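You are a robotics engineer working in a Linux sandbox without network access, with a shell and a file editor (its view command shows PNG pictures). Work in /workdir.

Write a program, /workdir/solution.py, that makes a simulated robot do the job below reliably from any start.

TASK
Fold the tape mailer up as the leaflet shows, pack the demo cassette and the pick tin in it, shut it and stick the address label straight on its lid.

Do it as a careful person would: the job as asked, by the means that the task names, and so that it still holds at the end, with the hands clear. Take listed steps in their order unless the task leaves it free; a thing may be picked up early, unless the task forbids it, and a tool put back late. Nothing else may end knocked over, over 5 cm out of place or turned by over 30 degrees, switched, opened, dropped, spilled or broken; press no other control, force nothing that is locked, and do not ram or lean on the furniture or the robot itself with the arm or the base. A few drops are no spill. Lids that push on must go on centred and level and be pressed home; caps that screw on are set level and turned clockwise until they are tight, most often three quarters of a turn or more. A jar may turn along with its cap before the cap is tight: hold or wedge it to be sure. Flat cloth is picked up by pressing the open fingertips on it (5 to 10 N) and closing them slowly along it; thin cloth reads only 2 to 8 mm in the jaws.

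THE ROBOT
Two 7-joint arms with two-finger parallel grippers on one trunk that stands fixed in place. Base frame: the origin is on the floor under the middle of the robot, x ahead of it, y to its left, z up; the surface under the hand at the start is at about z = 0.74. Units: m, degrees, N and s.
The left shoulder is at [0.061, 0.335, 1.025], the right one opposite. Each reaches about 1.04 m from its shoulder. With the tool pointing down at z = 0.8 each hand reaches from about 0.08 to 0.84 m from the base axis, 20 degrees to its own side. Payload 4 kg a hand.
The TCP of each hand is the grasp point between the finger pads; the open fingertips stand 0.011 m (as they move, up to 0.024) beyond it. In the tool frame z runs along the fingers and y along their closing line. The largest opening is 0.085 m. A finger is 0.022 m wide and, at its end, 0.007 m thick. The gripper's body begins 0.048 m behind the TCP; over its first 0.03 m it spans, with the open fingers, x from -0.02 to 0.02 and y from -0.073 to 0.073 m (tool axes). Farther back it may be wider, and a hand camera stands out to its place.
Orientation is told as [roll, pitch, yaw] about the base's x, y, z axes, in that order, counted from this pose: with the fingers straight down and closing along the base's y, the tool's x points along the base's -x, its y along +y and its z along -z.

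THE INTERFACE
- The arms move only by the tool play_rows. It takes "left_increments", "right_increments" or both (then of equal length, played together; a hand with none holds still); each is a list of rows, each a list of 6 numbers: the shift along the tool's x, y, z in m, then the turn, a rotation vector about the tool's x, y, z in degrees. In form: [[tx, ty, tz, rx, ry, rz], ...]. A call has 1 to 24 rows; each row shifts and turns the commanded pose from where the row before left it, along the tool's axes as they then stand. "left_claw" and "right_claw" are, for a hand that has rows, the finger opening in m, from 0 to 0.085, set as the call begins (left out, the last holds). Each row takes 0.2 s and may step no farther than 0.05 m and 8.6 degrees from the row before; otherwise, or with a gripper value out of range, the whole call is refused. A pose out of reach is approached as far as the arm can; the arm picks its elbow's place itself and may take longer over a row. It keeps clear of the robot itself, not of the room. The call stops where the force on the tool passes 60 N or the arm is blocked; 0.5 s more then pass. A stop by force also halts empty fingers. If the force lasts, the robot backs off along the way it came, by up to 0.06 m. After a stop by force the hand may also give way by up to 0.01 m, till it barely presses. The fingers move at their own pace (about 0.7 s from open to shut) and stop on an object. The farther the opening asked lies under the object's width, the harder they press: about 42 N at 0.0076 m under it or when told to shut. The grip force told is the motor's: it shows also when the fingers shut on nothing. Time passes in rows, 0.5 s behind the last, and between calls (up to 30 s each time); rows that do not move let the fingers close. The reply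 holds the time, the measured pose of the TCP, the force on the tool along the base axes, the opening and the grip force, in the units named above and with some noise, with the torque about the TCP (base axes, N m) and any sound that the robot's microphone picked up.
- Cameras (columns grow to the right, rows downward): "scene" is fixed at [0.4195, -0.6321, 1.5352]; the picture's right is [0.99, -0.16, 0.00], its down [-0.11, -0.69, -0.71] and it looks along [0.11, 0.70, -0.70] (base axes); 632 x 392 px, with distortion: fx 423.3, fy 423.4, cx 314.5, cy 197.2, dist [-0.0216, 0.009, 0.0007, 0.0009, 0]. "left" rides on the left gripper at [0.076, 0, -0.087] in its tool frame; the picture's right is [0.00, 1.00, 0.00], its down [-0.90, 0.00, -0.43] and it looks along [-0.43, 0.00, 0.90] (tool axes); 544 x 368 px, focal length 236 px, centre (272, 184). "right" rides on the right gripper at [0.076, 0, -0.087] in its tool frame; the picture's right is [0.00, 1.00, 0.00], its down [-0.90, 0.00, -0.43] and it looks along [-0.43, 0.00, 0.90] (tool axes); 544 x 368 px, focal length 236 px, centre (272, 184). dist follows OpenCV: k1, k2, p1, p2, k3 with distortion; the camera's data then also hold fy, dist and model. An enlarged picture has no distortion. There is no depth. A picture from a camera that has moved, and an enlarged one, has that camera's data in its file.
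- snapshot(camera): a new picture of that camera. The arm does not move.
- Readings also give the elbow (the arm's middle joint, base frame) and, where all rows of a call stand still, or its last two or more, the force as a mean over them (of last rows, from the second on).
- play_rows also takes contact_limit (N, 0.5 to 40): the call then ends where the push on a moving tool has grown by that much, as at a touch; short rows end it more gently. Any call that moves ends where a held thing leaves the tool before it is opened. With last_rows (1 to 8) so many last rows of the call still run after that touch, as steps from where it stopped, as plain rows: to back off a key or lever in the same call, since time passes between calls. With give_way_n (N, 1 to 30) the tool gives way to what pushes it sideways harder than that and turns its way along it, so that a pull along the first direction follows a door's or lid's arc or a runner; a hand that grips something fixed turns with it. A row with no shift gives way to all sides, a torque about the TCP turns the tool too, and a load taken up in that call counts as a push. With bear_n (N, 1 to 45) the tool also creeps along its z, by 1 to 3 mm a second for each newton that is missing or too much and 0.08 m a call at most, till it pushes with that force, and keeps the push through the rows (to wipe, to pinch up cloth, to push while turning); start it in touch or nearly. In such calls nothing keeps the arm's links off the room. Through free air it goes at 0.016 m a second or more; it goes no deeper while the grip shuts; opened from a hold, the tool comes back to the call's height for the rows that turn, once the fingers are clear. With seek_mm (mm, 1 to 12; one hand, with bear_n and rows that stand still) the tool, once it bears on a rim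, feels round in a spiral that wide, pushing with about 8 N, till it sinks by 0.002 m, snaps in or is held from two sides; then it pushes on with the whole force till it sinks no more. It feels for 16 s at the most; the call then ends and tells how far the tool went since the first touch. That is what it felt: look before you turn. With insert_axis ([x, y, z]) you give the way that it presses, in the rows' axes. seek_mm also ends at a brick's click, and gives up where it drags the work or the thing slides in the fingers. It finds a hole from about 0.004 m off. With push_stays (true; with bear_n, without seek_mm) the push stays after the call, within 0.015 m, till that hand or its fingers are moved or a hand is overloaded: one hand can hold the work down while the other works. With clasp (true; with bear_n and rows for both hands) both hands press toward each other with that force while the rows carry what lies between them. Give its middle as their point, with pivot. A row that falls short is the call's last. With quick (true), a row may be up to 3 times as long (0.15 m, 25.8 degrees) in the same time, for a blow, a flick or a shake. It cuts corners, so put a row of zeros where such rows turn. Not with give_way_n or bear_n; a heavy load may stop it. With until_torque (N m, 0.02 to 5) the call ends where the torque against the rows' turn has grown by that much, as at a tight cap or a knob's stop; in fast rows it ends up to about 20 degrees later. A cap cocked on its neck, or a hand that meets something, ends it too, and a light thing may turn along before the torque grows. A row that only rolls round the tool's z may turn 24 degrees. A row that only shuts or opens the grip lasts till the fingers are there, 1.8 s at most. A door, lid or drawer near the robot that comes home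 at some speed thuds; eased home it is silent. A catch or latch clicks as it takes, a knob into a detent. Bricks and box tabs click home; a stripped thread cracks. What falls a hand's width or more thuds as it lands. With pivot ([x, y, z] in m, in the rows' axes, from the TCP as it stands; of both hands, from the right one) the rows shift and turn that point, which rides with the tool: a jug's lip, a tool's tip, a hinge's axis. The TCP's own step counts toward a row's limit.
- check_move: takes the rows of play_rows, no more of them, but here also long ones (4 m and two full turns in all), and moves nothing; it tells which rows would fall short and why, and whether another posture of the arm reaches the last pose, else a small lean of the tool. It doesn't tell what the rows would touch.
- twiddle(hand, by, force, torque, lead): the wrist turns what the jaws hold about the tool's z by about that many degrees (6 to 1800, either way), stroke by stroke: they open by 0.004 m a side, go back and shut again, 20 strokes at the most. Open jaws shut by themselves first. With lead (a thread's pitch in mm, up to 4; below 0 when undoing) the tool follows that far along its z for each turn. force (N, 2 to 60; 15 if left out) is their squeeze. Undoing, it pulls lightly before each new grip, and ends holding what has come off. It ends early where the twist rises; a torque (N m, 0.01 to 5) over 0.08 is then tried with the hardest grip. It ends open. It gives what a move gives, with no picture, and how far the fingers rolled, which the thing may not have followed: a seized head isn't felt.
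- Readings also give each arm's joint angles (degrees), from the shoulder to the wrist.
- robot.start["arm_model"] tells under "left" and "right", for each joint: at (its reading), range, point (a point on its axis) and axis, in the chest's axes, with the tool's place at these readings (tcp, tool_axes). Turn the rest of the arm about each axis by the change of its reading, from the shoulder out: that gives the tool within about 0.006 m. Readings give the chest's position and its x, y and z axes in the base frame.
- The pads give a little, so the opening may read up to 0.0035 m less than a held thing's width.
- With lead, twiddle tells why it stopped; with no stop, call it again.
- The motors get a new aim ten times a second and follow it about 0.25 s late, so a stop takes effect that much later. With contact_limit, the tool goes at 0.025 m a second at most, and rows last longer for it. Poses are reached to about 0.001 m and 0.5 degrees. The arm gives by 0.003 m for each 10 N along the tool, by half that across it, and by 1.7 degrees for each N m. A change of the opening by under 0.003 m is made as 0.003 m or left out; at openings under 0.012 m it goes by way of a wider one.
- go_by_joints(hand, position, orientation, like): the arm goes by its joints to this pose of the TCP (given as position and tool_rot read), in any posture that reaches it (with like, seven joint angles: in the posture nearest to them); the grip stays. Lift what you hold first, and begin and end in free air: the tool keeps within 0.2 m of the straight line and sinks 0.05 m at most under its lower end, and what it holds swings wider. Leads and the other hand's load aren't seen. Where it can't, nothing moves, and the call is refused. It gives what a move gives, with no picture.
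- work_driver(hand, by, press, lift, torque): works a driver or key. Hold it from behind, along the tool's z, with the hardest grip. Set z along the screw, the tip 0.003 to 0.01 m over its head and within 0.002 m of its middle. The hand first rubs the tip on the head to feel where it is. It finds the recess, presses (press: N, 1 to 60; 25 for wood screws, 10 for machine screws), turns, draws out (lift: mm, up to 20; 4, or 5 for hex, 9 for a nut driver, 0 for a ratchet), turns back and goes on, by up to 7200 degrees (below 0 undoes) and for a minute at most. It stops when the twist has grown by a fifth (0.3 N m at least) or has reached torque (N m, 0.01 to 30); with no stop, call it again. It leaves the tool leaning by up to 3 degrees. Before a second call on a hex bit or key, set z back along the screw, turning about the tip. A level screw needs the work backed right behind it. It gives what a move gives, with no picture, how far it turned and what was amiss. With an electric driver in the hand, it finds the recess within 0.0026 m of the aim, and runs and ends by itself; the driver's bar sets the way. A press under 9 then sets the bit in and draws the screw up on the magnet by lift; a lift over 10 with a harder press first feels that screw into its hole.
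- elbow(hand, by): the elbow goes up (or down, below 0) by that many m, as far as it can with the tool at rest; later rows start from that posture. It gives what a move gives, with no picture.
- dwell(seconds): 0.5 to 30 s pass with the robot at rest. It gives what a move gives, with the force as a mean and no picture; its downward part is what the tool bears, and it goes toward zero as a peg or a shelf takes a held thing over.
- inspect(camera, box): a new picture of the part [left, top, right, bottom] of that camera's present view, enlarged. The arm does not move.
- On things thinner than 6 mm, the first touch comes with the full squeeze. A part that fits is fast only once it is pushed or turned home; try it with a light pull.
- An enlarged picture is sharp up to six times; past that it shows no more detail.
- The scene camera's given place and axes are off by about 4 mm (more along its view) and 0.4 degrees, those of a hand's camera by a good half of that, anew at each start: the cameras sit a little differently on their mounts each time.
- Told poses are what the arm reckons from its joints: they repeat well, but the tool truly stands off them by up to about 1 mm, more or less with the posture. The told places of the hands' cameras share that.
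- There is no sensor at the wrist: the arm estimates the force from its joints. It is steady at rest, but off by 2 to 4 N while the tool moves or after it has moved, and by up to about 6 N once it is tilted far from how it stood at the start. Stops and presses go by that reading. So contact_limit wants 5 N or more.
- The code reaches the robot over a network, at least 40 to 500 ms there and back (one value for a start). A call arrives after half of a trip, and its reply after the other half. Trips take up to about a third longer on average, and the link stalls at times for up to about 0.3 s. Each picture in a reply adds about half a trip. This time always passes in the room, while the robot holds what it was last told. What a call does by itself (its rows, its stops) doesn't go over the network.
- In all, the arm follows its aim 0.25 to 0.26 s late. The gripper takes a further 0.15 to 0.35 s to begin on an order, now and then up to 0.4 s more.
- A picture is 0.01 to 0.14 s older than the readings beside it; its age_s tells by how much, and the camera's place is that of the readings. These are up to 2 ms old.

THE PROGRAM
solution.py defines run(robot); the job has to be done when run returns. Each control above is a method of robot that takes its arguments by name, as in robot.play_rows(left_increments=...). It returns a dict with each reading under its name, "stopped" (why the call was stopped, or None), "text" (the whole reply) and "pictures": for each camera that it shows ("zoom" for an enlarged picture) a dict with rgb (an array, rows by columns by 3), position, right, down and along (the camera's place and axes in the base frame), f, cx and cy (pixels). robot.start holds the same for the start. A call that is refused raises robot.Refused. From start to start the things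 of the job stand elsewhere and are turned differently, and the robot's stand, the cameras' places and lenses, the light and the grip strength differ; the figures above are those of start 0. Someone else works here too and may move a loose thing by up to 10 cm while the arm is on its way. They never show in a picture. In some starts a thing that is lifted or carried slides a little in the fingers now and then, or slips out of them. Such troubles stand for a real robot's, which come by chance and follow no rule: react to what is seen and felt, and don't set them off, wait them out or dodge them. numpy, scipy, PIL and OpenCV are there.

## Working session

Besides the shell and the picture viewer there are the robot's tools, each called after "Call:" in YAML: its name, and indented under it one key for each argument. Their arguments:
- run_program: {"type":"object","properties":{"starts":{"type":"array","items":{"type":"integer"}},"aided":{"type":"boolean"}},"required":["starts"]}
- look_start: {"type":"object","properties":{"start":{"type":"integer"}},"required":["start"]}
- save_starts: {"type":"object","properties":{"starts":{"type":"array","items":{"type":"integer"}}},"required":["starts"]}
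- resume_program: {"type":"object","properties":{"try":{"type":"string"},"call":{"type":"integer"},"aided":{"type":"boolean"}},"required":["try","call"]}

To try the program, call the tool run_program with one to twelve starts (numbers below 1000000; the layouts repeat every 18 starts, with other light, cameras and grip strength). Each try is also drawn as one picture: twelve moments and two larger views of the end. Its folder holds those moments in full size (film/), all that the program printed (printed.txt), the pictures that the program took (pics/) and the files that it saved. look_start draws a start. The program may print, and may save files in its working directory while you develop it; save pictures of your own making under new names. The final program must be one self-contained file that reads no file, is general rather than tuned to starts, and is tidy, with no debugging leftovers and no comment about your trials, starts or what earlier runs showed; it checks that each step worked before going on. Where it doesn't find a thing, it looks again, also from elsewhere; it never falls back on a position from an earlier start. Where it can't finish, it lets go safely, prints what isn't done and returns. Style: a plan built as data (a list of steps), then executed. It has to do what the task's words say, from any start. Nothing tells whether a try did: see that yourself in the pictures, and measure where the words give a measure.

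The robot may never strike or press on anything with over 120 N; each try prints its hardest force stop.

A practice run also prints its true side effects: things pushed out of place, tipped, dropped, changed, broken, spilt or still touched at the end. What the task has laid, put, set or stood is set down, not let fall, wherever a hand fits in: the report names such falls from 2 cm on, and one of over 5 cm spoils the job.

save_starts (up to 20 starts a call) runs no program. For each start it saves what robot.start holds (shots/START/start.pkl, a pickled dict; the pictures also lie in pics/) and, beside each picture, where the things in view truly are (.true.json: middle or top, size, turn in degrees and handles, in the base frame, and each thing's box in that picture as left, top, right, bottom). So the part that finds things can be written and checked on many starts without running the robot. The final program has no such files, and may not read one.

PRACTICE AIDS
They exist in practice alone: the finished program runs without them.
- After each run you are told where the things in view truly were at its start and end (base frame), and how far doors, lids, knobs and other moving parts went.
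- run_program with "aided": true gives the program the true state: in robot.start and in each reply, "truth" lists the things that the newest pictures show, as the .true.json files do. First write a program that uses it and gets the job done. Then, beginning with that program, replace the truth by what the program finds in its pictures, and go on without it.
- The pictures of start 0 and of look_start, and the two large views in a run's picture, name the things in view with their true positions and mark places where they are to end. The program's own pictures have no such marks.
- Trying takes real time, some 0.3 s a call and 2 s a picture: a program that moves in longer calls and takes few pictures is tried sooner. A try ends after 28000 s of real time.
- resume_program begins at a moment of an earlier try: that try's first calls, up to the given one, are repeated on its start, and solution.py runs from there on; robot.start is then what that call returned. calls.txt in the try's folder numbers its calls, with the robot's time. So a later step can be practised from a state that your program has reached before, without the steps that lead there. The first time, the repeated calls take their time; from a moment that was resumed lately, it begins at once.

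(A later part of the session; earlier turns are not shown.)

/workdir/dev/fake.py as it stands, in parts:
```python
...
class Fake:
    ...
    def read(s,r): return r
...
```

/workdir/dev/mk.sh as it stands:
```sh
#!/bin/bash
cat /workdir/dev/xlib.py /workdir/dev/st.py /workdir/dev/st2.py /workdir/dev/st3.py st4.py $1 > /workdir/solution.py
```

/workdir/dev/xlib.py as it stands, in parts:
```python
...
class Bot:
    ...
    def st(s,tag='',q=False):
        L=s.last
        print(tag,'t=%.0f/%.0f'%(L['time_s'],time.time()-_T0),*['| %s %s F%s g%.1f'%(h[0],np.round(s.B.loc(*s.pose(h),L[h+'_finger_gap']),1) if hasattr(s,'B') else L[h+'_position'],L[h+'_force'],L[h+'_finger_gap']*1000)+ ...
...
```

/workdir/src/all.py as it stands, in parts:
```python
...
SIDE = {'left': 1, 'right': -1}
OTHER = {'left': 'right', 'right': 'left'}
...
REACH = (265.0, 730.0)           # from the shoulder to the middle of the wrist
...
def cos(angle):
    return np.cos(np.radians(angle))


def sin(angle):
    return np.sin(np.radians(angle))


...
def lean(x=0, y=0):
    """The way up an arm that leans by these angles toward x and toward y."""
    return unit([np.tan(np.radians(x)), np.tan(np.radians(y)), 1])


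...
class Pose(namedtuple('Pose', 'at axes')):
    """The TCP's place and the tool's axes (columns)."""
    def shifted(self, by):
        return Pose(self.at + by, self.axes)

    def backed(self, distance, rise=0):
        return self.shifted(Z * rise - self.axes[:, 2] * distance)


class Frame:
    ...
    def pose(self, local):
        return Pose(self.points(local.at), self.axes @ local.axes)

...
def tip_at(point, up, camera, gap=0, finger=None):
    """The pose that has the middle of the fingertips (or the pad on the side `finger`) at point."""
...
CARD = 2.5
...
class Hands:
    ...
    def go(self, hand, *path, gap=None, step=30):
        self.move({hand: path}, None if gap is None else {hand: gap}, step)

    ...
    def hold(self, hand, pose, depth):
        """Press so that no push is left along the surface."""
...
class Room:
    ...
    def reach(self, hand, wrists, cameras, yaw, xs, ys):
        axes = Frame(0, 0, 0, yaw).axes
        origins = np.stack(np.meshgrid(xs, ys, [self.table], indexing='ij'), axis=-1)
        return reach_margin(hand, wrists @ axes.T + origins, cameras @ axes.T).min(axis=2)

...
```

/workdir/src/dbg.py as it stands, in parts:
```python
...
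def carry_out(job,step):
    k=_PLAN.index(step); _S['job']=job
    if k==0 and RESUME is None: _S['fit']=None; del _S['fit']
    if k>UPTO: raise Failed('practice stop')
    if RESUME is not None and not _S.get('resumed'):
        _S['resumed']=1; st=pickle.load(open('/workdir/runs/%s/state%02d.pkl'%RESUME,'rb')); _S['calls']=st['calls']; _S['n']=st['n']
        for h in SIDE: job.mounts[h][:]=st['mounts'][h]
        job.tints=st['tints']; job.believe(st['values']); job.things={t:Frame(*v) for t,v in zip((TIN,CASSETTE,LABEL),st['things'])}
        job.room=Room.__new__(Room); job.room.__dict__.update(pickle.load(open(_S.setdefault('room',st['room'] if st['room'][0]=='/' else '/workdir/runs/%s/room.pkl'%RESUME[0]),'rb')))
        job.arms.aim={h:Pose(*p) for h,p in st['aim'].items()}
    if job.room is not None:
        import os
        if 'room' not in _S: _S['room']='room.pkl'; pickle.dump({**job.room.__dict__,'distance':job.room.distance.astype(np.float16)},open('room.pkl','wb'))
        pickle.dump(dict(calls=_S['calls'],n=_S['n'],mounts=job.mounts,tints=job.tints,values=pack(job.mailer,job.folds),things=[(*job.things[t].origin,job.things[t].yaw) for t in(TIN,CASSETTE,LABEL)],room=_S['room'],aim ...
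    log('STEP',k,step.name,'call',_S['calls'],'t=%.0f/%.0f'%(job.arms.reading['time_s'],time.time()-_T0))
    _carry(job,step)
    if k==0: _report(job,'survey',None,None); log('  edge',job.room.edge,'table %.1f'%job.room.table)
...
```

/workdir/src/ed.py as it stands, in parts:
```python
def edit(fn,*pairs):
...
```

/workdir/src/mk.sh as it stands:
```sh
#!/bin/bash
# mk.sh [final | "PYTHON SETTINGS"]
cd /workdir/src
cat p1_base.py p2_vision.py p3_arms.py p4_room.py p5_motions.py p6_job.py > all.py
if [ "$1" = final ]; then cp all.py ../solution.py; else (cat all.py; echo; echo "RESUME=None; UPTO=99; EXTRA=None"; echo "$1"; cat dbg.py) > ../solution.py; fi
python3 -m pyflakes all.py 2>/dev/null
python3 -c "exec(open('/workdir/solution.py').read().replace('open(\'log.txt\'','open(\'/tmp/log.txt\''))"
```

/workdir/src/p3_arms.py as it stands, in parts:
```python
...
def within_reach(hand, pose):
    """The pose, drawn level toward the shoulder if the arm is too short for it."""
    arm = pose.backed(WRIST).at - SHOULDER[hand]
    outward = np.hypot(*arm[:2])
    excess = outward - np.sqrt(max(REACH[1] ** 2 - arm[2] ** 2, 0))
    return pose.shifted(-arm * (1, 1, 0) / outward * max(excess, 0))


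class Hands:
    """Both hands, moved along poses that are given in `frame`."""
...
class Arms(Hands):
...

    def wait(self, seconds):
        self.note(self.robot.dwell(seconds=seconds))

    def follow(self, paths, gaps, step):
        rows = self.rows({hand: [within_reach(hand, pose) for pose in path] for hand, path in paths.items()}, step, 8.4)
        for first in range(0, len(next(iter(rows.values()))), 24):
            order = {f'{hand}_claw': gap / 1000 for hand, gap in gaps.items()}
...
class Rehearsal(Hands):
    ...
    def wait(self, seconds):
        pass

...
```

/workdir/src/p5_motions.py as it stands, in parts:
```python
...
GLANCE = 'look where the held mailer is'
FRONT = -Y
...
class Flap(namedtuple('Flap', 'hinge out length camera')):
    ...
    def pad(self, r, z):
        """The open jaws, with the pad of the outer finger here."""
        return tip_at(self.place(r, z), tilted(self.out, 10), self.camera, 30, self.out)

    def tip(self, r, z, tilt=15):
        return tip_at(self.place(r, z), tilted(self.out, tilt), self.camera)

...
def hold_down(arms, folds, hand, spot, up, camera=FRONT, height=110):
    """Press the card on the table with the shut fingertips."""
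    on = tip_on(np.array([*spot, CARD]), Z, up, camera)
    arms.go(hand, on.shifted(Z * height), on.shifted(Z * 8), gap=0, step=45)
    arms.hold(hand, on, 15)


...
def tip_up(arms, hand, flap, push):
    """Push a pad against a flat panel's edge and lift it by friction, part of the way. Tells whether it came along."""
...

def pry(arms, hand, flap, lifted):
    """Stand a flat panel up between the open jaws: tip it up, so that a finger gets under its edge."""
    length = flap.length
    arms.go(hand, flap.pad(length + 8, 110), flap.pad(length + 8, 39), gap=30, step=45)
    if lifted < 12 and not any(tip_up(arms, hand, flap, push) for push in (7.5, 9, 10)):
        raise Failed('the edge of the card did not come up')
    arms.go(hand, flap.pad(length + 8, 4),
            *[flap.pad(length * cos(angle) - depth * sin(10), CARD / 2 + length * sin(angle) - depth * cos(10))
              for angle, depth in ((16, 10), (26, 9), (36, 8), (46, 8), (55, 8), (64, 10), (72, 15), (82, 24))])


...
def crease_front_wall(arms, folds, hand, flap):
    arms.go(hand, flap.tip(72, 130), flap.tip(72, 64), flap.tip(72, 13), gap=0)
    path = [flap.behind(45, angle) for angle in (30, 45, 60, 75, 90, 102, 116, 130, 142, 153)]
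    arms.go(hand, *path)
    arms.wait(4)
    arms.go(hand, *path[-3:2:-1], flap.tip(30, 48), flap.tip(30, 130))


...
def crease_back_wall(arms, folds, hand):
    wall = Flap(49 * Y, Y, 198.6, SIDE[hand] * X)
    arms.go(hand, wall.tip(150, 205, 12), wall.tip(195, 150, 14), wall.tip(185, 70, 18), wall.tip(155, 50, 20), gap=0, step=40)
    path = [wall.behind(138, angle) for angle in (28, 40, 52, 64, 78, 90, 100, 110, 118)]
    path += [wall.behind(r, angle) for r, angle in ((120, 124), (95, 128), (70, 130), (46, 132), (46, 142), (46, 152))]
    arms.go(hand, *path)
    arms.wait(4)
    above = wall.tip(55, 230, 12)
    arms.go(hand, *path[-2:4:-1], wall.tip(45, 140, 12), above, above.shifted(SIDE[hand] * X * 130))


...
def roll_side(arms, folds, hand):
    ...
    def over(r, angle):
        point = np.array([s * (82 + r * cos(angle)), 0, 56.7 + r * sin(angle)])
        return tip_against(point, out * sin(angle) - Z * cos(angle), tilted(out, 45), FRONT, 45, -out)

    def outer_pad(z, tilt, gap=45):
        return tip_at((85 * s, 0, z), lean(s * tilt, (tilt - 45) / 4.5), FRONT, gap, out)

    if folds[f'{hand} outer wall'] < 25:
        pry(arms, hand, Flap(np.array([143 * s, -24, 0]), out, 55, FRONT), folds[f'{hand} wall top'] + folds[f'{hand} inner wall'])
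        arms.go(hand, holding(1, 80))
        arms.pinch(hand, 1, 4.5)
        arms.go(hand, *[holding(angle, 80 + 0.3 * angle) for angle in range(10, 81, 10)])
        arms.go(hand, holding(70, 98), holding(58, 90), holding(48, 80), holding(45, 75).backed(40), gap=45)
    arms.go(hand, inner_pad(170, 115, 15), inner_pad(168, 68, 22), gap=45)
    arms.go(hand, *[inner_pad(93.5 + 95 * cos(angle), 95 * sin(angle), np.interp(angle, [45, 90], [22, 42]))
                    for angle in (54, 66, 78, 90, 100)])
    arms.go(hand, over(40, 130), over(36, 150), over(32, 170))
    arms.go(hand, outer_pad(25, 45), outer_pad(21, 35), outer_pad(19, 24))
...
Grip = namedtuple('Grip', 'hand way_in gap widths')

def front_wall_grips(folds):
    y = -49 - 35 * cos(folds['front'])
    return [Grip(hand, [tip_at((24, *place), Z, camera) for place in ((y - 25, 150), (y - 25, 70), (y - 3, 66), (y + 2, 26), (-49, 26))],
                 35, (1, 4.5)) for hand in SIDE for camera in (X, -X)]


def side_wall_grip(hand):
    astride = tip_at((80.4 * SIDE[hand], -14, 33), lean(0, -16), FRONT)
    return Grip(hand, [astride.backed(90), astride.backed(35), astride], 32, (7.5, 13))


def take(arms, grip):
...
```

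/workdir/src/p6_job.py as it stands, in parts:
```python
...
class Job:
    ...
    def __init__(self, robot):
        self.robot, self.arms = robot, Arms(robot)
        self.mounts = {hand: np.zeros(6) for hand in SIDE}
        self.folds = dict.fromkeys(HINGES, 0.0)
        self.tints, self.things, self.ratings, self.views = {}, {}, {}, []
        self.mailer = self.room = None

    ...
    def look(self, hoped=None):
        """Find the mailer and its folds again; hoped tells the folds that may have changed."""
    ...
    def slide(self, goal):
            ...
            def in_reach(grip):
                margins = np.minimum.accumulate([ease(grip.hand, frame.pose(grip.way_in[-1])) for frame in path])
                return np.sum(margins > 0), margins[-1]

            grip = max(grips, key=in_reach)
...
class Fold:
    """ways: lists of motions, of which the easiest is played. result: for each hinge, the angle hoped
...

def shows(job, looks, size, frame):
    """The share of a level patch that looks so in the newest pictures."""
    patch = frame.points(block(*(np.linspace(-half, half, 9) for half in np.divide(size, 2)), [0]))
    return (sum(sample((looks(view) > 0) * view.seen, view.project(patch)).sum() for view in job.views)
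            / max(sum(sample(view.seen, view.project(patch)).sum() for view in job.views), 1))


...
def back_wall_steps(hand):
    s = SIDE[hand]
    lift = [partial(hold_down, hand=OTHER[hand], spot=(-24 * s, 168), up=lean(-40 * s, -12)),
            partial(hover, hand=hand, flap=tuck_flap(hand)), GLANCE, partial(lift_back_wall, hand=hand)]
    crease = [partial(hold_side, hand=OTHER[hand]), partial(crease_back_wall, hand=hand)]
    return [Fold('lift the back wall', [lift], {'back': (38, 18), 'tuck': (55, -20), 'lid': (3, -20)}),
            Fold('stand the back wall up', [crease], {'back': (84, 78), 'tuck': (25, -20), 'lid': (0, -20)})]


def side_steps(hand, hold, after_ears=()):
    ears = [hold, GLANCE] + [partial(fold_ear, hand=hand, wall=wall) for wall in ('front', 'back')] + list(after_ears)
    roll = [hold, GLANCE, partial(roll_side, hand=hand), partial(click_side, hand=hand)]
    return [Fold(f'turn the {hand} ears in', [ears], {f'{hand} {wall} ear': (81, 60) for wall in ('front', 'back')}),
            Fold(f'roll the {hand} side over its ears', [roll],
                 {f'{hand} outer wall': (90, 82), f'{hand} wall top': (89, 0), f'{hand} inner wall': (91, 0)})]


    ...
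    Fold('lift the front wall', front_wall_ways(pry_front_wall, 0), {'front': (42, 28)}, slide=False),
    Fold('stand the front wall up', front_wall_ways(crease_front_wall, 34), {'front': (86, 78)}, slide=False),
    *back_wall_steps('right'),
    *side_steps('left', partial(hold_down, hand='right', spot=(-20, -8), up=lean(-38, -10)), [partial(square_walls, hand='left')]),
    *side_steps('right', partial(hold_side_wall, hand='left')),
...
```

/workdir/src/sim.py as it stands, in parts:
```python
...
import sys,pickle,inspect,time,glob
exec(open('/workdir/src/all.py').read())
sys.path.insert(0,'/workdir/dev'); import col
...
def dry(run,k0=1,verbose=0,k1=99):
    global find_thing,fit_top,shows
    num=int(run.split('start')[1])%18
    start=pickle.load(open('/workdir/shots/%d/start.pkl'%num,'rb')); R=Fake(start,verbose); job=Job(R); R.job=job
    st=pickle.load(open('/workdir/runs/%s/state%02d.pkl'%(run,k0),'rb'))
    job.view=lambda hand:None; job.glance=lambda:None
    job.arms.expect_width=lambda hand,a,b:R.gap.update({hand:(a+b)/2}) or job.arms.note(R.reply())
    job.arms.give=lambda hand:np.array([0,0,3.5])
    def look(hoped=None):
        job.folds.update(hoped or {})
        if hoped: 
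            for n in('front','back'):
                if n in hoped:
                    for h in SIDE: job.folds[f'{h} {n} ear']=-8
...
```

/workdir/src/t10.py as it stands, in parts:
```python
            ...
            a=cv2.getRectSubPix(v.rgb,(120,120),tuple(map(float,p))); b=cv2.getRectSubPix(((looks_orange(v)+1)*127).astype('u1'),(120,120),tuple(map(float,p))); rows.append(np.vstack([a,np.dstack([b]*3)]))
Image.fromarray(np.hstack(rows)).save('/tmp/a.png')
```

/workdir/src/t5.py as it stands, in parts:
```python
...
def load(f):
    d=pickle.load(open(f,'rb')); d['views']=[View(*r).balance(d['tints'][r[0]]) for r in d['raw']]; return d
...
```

View /workdir/runs/076_start49/film.png

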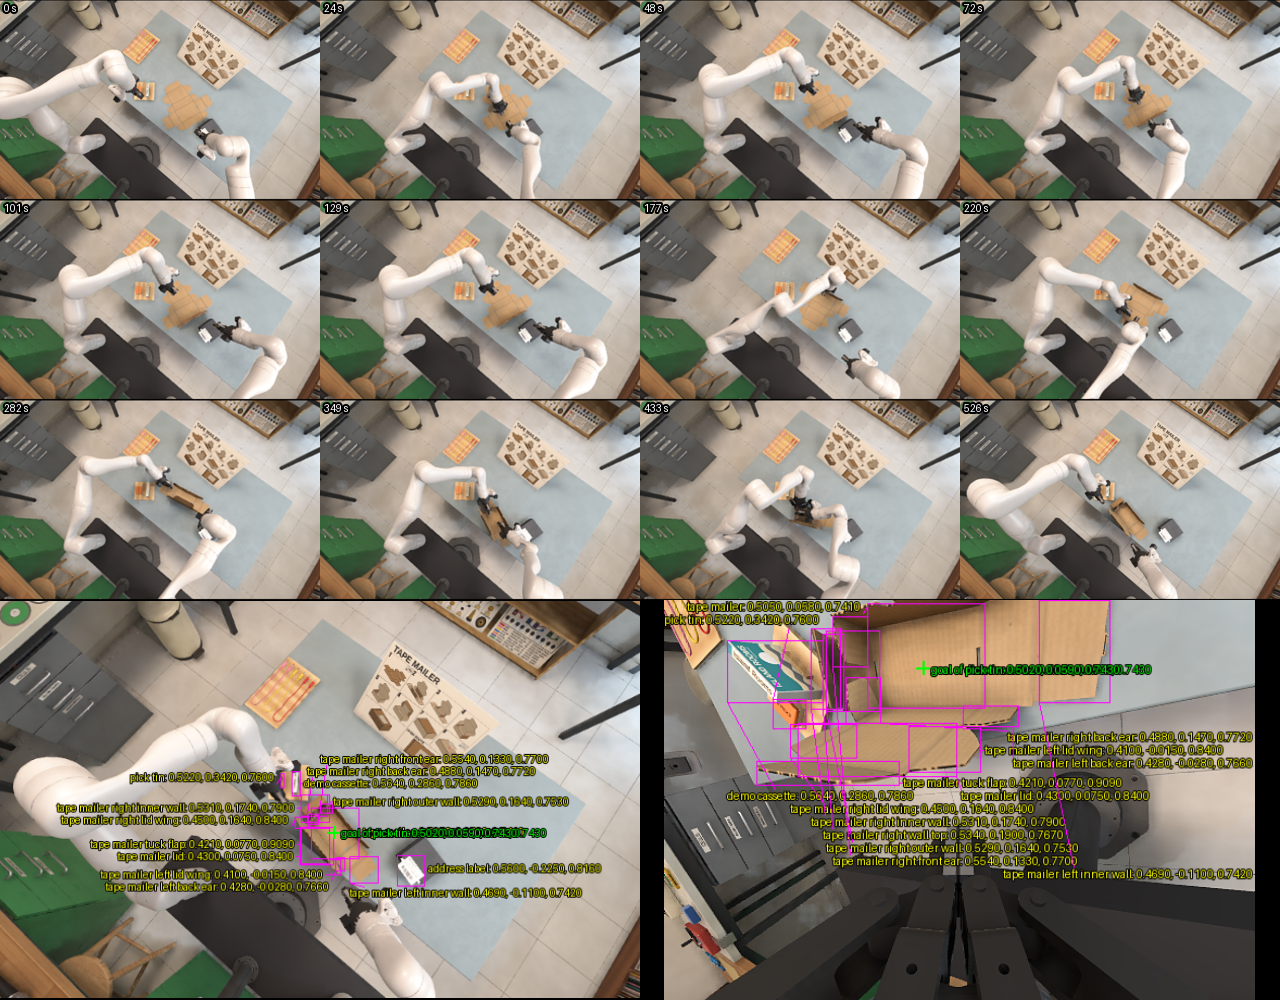

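```bash
cd /workdir/src; cat ed.py; python3 - <<'E'
from ed import edit
edit('p5_motions.py',
("    arms.hold(hand, on, 15)\n","    arms.hold(hand, on, 24)\n"),
("def pry(arms, hand, flap, lifted):","def pry(arms, hand, flap, lifted, push=10.5):"),
("if lifted < 12 and not any(tip_up(arms, hand, flap, push) for push in (7.5, 9, 10)):","if lifted < 10 and not any(tip_up(arms, hand, flap, push + more) for more in (0, 1.5, 2.5)):"),
("""            *[flap.pad(length * cos(angle) - depth * sin(10), CARD / 2 + length * sin(angle) - depth * cos(10))
              for angle, depth in ((16, 10), (26, 9), (36, 8), (46, 8), (55, 8), (64, 10), (72, 15), (82, 24))])""",
"""            *[flap.pad(length * cos(angle) - depth * sin(10) - np.interp(angle, [26, 55], [2, 0]),
                       CARD / 2 + length * sin(angle) - depth * cos(10))
              for angle, depth in ((16, 11), (26, 10), (36, 9), (46, 8), (55, 8), (64, 10), (72, 15), (82, 24))])"""),
("arms.go(hand, *path[-3:2:-1], flap.tip(30, 48), flap.tip(30, 130))","arms.go(hand, *path[-3:4:-1], flap.tip(16, 62), flap.tip(30, 130))"),
("(46, 142), (46, 152))]","(46, 144), (46, 158))]"),
("folds[f'{hand} wall top'] + folds[f'{hand} inner wall'])","\n            folds[f'{hand} wall top'] + folds[f'{hand} inner wall'], push=7.5)"),
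("out, 55, FRONT), \n","out, 55, FRONT),\n"),
)
edit('p6_job.py',
("""def shows(job""",'''class RollSide(Fold):
    """A side stays rolled only if its tab has clicked into the base."""

    def __init__(self, hand, ways):
        self.hinges = [f'{hand} {part}' for part in ('outer wall', 'wall top', 'inner wall')]
        super().__init__(f'roll the {hand} side over its ears', ways, dict(zip(self.hinges, ((90, 82), (89, 0), (91, 0)))))

    def attempt(self, job):
        job.arms.clicked = False
        super().attempt(job)

    def done(self, job):
        if job.arms.clicked:
            return super().done(job)
        job.look(dict(zip(self.hinges, (52, 41, 68))))
        return False


def shows(job'''),
("""def side_steps(hand, hold, after_ears=()):
    ears = [hold, GLANCE] + [partial(fold_ear, hand=hand, wall=wall) for wall in ('front', 'back')] + list(after_ears)
    roll = [hold, GLANCE, partial(roll_side, hand=hand), partial(click_side, hand=hand)]
""","""def side_steps(hand, hold):
    ears = [hold, GLANCE] + [partial(fold_ear, hand=hand, wall=wall) for wall in ('front', 'back')]
    roll = [hold, GLANCE] + [partial(motion, hand=hand) for motion in (square_walls, roll_side, click_side)]
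"""),
("""            Fold(f'roll the {hand} side over its ears', [roll],
                 {f'{hand} outer wall': (90, 82), f'{hand} wall top': (89, 0), f'{hand} inner wall': (91, 0)})]""","""            RollSide(hand, [roll])]"""),
(", [partial(square_walls, hand='left')]),","),"),
("""{'front': (86, 78)}""","""{'front': (86, 82)}"""),
("""{'back': (84, 78),""","""{'back': (86, 82),"""),
)
edit('p5_motions.py',
("""    s = SIDE[hand]
    places = [(120""","""    s = SIDE[hand]
    if folds[f'{OTHER[hand]} outer wall'] > 75:
        return
    places = [(120"""),
)
E
./mk.sh "UPTO=99"; grep -n "def square_walls" -A10 p5_motions.py; grep -n "def slide" -A6 p6_job.py
```

```text
def edit(fn,*pairs):
    s=open(fn).read()
    for a,b in pairs:
        if isinstance(a,tuple):
            i=s.index(a[0]); j=s.index(a[1],i) if a[1] else len(s); s=s[:i]+b+s[j:]
        else:
            assert a in s,(fn,a); s=s.replace(a,b)
    open(fn,'w').write(s)
149:def square_walls(arms, folds, hand):
150-    """Nudge the front and the back wall upright again, so that the ears lie under the side's top."""
151-    s = SIDE[hand]
152-    if folds[f'{OTHER[hand]} outer wall'] > 75:
153-        return
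154-    places = [(120, -20, 90, 0), (110, -95, 80, 0), (62, -95, 42, 0), (62, -58, 42, 0), (62, -95, 44, 0), (110, -95, 80, 0),
155-              (150, 0, 100, -10), (150, 115, 90, -10), (95, 115, 85, -10), (95, 57, 92, -5), (95, 95, 95, -10), (160, 95, 100, -10)]
156-    arms.go(hand, *[tip_at((s * x, y, z), lean(42 * s, forward), FRONT) for x, y, z, forward in places], gap=0)
157-
158-
159-def roll_side(arms, folds, hand):
139:    def slide(self, goal):
140-        """Draw the mailer over the table by a wall, with a new grip where the arm's reach ends."""
141-        arms = self.arms
142-        for _ in range(4):
143-            grips = [side_wall_grip(hand) for hand in SIDE if self.folds[f'{hand} outer wall'] > 75] or front_wall_grips(self.folds)
144-            held = grips[0].way_in[-1]
145-            cloud = underside(np.vstack([mailer_rims(BASE, self.folds)[0], hand_cloud(0) @ held.axes.T + held.at]), 14)
```

```bash
cd /workdir/src; python3 - <<'E'
from ed import edit
edit('p6_job.py',
("        self.tints, self.things, self.ratings, self.views = {}, {}, {}, []\n","        self.tints, self.things, self.ratings, self.views, self.locked_sides = {}, {}, {}, [], set()\n"),
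("for hand in SIDE if self.folds[f'{hand} outer wall'] > 75] or","for hand in SIDE if hand in self.locked_sides] or"),
("""        self.hinges = [f'{hand} {part}'""","""        self.hand, self.hinges = hand, [f'{hand} {part}'"""),
("""        if job.arms.clicked:
            return super().done(job)
        job.look(dict(zip(self.hinges, (52, 41, 68))))
        return False
""","""        if not job.arms.clicked:
            job.look(dict(zip(self.hinges, (52, 41, 68))))
        elif super().done(job):
            job.locked_sides.add(self.hand)
        return self.hand in job.locked_sides
"""))
edit('dbg.py',("        job.arms.aim={h:Pose(*p) for h,p in st['aim'].items()}\n","        job.arms.aim={h:Pose(*p) for h,p in st['aim'].items()}; job.locked_sides={h for h in SIDE if job.folds[h+' outer wall']>75}\n"))
E
./mk.sh "UPTO=99"; time python3 sim.py 1 076_start49 2>&1 | sed -n '/^5 turn/,/^7 turn/p' | cut -c1-200
```

```text
5 turn the left ears in
      take:1075 ['left'] H:front=10
      take:1076 ['left'] f:front=-0 H:front=8
      take:1075 ['left'] H:front=10
      take:1076 ['left'] f:front=-0 H:front=8
      hold_down:885 ['right'] f:base=9
      let_go:596 ['right'] f:base=-1
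  5 >(472 -12 90) c1.82 far=0@take:1075 room=-3@hold:584
6 roll the left side over its ears
      take:1075 ['left'] H:front=10
      take:1076 ['left'] f:front=-1 H:front=8
      hold_down:885 ['right'] f:base=9
      square_walls:990 ['left'] f:LfrontE=-0 f:front=-0
      square_walls:990 ['left'] H:Lwing=-1 f:Lwing=-0
  6 >(484 24 98) c1.18 hands=1@click_side:1049
7 turn the right ears in
real	0m18.641s
user	0m18.280s
sys	0m0.539s
```

```bash
cd /workdir/src; cat > t11.py <<'E'
import sys,pickle
exec(open('/workdir/src/all.py').read())
ims=[]
for run in sys.argv[1:]:
    r=pickle.load(open('/workdir/runs/%s/room.pkl'%run,'rb')); d=r['distance'].astype(np.float32)
    h=(d<0).sum(axis=2)*6.
    im=cv2.applyColorMap(np.clip(h*2,0,255).astype(np.uint8),cv2.COLORMAP_JET); im[h==0]=230
    im[int(r['edge']/6)]=0
    im=np.ascontiguousarray(im[30:175,45:235][::-1,::-1]); im=cv2.resize(im,None,fx=3,fy=3,interpolation=0)
    for x in range(300,1001,100): cv2.putText(im,str(x),(2,int((174-x/6)*3)+4),0,.35,(0,0,0))
    for y in range(-500,601,100): cv2.putText(im,str(y),(int((234-(y+810)/6)*3)-10,430),0,.35,(0,0,0))
    cv2.putText(im,run,(200,410),0,.5,(0,0,0)); ims.append(im)
if len(ims)%2: ims.append(ims[0]*0)
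cv2.imwrite('/tmp/a.png',np.vstack([np.hstack(ims[i:i+2]) for i in range(0,len(ims),2)]))
E
python3 t11.py 076_start49 076_start38 076_start41 076_start44
```

```text
(no output)
```

View /tmp/a.png

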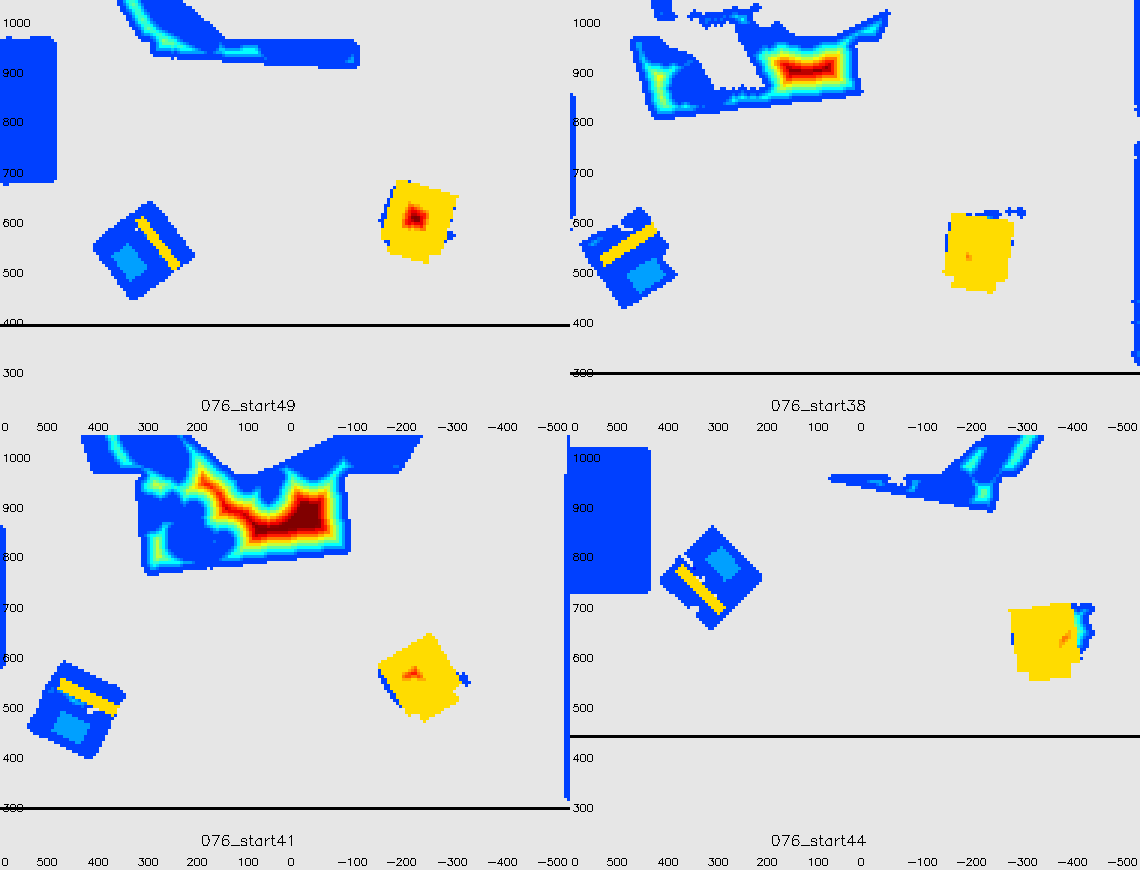

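```bash
cd /workdir/src; python3 - <<'E'
from ed import edit
edit('p3_arms.py',
("""    def wait(self, seconds):
        pass
""","""    def wait(self, seconds):
        pass

    def press(self, hand, pose, depth, creep=0.0, step=8):
        super().press(hand, pose, 0)
"""))
edit('sim.py',("    job.view=lambda hand:None;","    job.arms.press=lambda hand,pose,depth,creep=0,step=8:Hands.press(job.arms,hand,pose,0)\n    job.view=lambda hand:None;"))
E
./mk.sh "UPTO=99"; time python3 sim.py 0 076_start49 076_start38 076_start41 076_start44 2>&1 | cut -c1-200
```

```text
== 076_start49 edge 399.0
  1 c1.16 
  2 c0.96 
  3 >(688 36 98) c0.55 far=0@take:1078
  4 c0.30 
  5 >(484 -36 82) c0.71 far=0@slide:1422
  6 >(484 24 98) c1.18 hands=5@<lambda>:84
  7 >(496 96 74) c0.56 
  8 c0.48 hands=5@<lambda>:84
  9 >(496 24 90) c0.09 
 10 c0.05 
 11 c0.06 
 12 c0.05 
 13 >(496 -36 98) c0.18 
 14 c0.21 
 15 c0.13 near=-8@peel_label:1225 room=-3@peel_label:1227
  calls 311 t 592
== 076_start38 edge 303.0
  1 c0.72 
  2 c1.56 
  3 >(604 96 106) c0.12 
  4 c0.11 
  5 >(412 132 90) c0.11 
  6 c0.14 hands=5@<lambda>:84
  7 c0.13 
  8 c0.22 hands=5@<lambda>:84
  9 c0.01 
 10 c0.01 
 11 c0.06 
 12 >(484 108 106) c0.02 
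 13 c0.04 
 14 c0.08 
 15 c0.01 ik=-9@peel_label:1225 r[-42.  27. -12. 145. -92.  46. 127.] near=-28@peel_label:1225 room=-3@peel_label:1225
  calls 276 t 524
== 076_start41 edge 303.0
  1 c0.61 
  2 c0.68 
  3 >(616 84 106) c0.13 
  4 c0.10 
  5 >(412 48 82) c0.06 
  6 c0.08 hands=5@<lambda>:84
  7 >(412 120 90) c0.08 
  8 c0.11 hands=5@<lambda>:84
  9 c0.01 
 10 c0.01 
 11 c0.08 
 12 >(532 60 98) c0.03 
 13 c0.03 
 14 c0.09 
 15 c0.55 room=-3@peel_label:1225
  calls 282 t 530
== 076_start44 edge 447.0
  1 c0.14 
  2 c0.16 
lift the back wall: the mailer could not be slid into place
  3 >(736 -60 90) far=0@slide:1422
stand the back wall up: the mailer could not be slid into place
  4 >(544 36 106) far=0@views_from:1286
  5 >(544 132 106) c0.11 far=0@slide:1422
  6 c0.21 hands=5@<lambda>:84
  7 c0.12 
  8 >(544 60 66) c0.50 hands=5@<lambda>:84
  9 >(532 120 90) c0.14 
 10 c0.26 
 11 >(544 -24 98) c0.08 
 12 c0.04 
 13 c0.02 
 14 c0.03 
 15 c0.21 room=-3@peel_label:1227
  calls 305 t 587
real	0m55.227s
user	0m54.588s
sys	0m0.815s
```

```bash
cd /workdir/src; python3 - <<'E'
from ed import edit
edit('p5_motions.py',
(("def front_wall_grips","def side_wall_grip"),'''def front_wall_grips(folds):
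    """Upright, or leaning along the wall for a longer reach."""
    y, grips = -49 - 35 * cos(folds['front']), []
    for hand, s, (along, inward) in itertools.product(SIDE, (1, -1), ((0, 0), (30, 8))):
        places = ((y - 25, 150), (y - 25, 74), (y - 3, 70), (y + 2, 26), (-49 + 25 * sin(inward), 26))
        way_in = [tip_at((24 * s + (z - 26) * sin(along * s), y, z), lean(along * s, inward), -s * X) for y, z in places]
        grips.append(Grip(hand, way_in, 35, (1, 4.5)))
    return grips


'''))
edit('p6_job.py',
("                return np.sum(margins > 0), margins[-1]\n","                return np.sum(margins > 0), min(margins[-1], 60) - 200 * grip.way_in[-1].axes[2, 2]\n"))
edit('p3_arms.py',
('''    """The pose, drawn level toward the shoulder if the arm is too short for it."""''','''    """The pose, shifted level toward the shoulder or away from it if the arm cannot reach it."""'''),
("""    excess = outward - np.sqrt(max(REACH[1] ** 2 - arm[2] ** 2, 0))
    return pose.shifted(-arm * (1, 1, 0) / outward * max(excess, 0))""","""    limits = np.sqrt(np.maximum(np.square(REACH) - arm[2] ** 2, 0))
    return pose.shifted(arm * (1, 1, 0) * (np.clip(outward, *limits) / outward - 1))"""))
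E
./mk.sh "UPTO=99"; time python3 sim.py 1 076_start44 2>&1 | sed -n '1,/^7 turn/p' | cut -c1-200
```

```text
== 076_start44 edge 447.0
1 lift the front wall
      hold_down:888 ['left'] f:base=10
      let_go:596 ['left'] f:base=10
  1 c0.14 
2 stand the front wall up
      hold_down:888 ['right'] f:base=10
      let_go:596 ['right'] f:base=10
  2 c0.16 
3 lift the back wall
      take:1082 ['right'] H:front=10
      take:1083 ['right'] f:front=-1 H:front=8
      take:1082 ['right'] f:front=5 H:front=-0
      take:1083 ['right'] f:front=-0 H:front=0
      hold_down:888 ['left'] f:lid=9
      hold_down:888 ['left'] f:Louter=8
      let_go:596 ['left'] f:Louter=8
  3 >(736 -60 90) c0.76 far=0@views_from:1290
4 stand the back wall up
      take:1082 ['right'] f:front=5 H:front=-0
      take:1083 ['right'] f:front=-0 H:front=0
      hold_down:888 ['left'] f:Louter=8
      let_go:596 ['left'] f:Louter=8
  4 >(544 36 106) c0.12 
5 turn the left ears in
      hold_down:888 ['right'] f:tuck=9 f:base=9
      let_go:596 ['right'] f:base=9
  5 c0.11 
6 roll the left side over its ears
      hold_down:888 ['right'] f:tuck=9 f:base=9
      square_walls:993 ['left'] f:LfrontE=-0 f:front=-0
      square_walls:993 ['left'] H:Lwing=-1 f:Lwing=-0
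  6 c0.25 hands=5@<lambda>:84
7 turn the right ears in
real	0m19.618s
user	0m18.655s
sys	0m0.534s
```

```bash
cd /workdir/src; python3 - <<'E'
from ed import edit
edit('p5_motions.py',
("""    for hand, s, (along, inward) in itertools.product(SIDE, (1, -1), ((0, 0), (30, 8))):
        places = ((y - 25, 150), (y - 25, 74), (y - 3, 70), (y + 2, 26), (-49 + 25 * sin(inward), 26))
        way_in = [tip_at((24 * s + (z - 26) * sin(along * s), y, z), lean(along * s, inward), -s * X) for y, z in places]
""","""    for hand, s, (along, inward, low) in itertools.product(SIDE, (1, -1), ((0, 0, 26), (30, 8, 33))):
        places = ((y - 25, 150), (y - 25, low + 44), (y - 3, low + 40), (y + 2, low), (-49 + low * sin(inward), low))
        way_in = [tip_at((24 * s + (z - low) * sin(along * s), y, z), lean(along * s, inward), -s * X) for y, z in places]
"""))
E
./mk.sh "UPTO=99"
```

```text
(no output)
```

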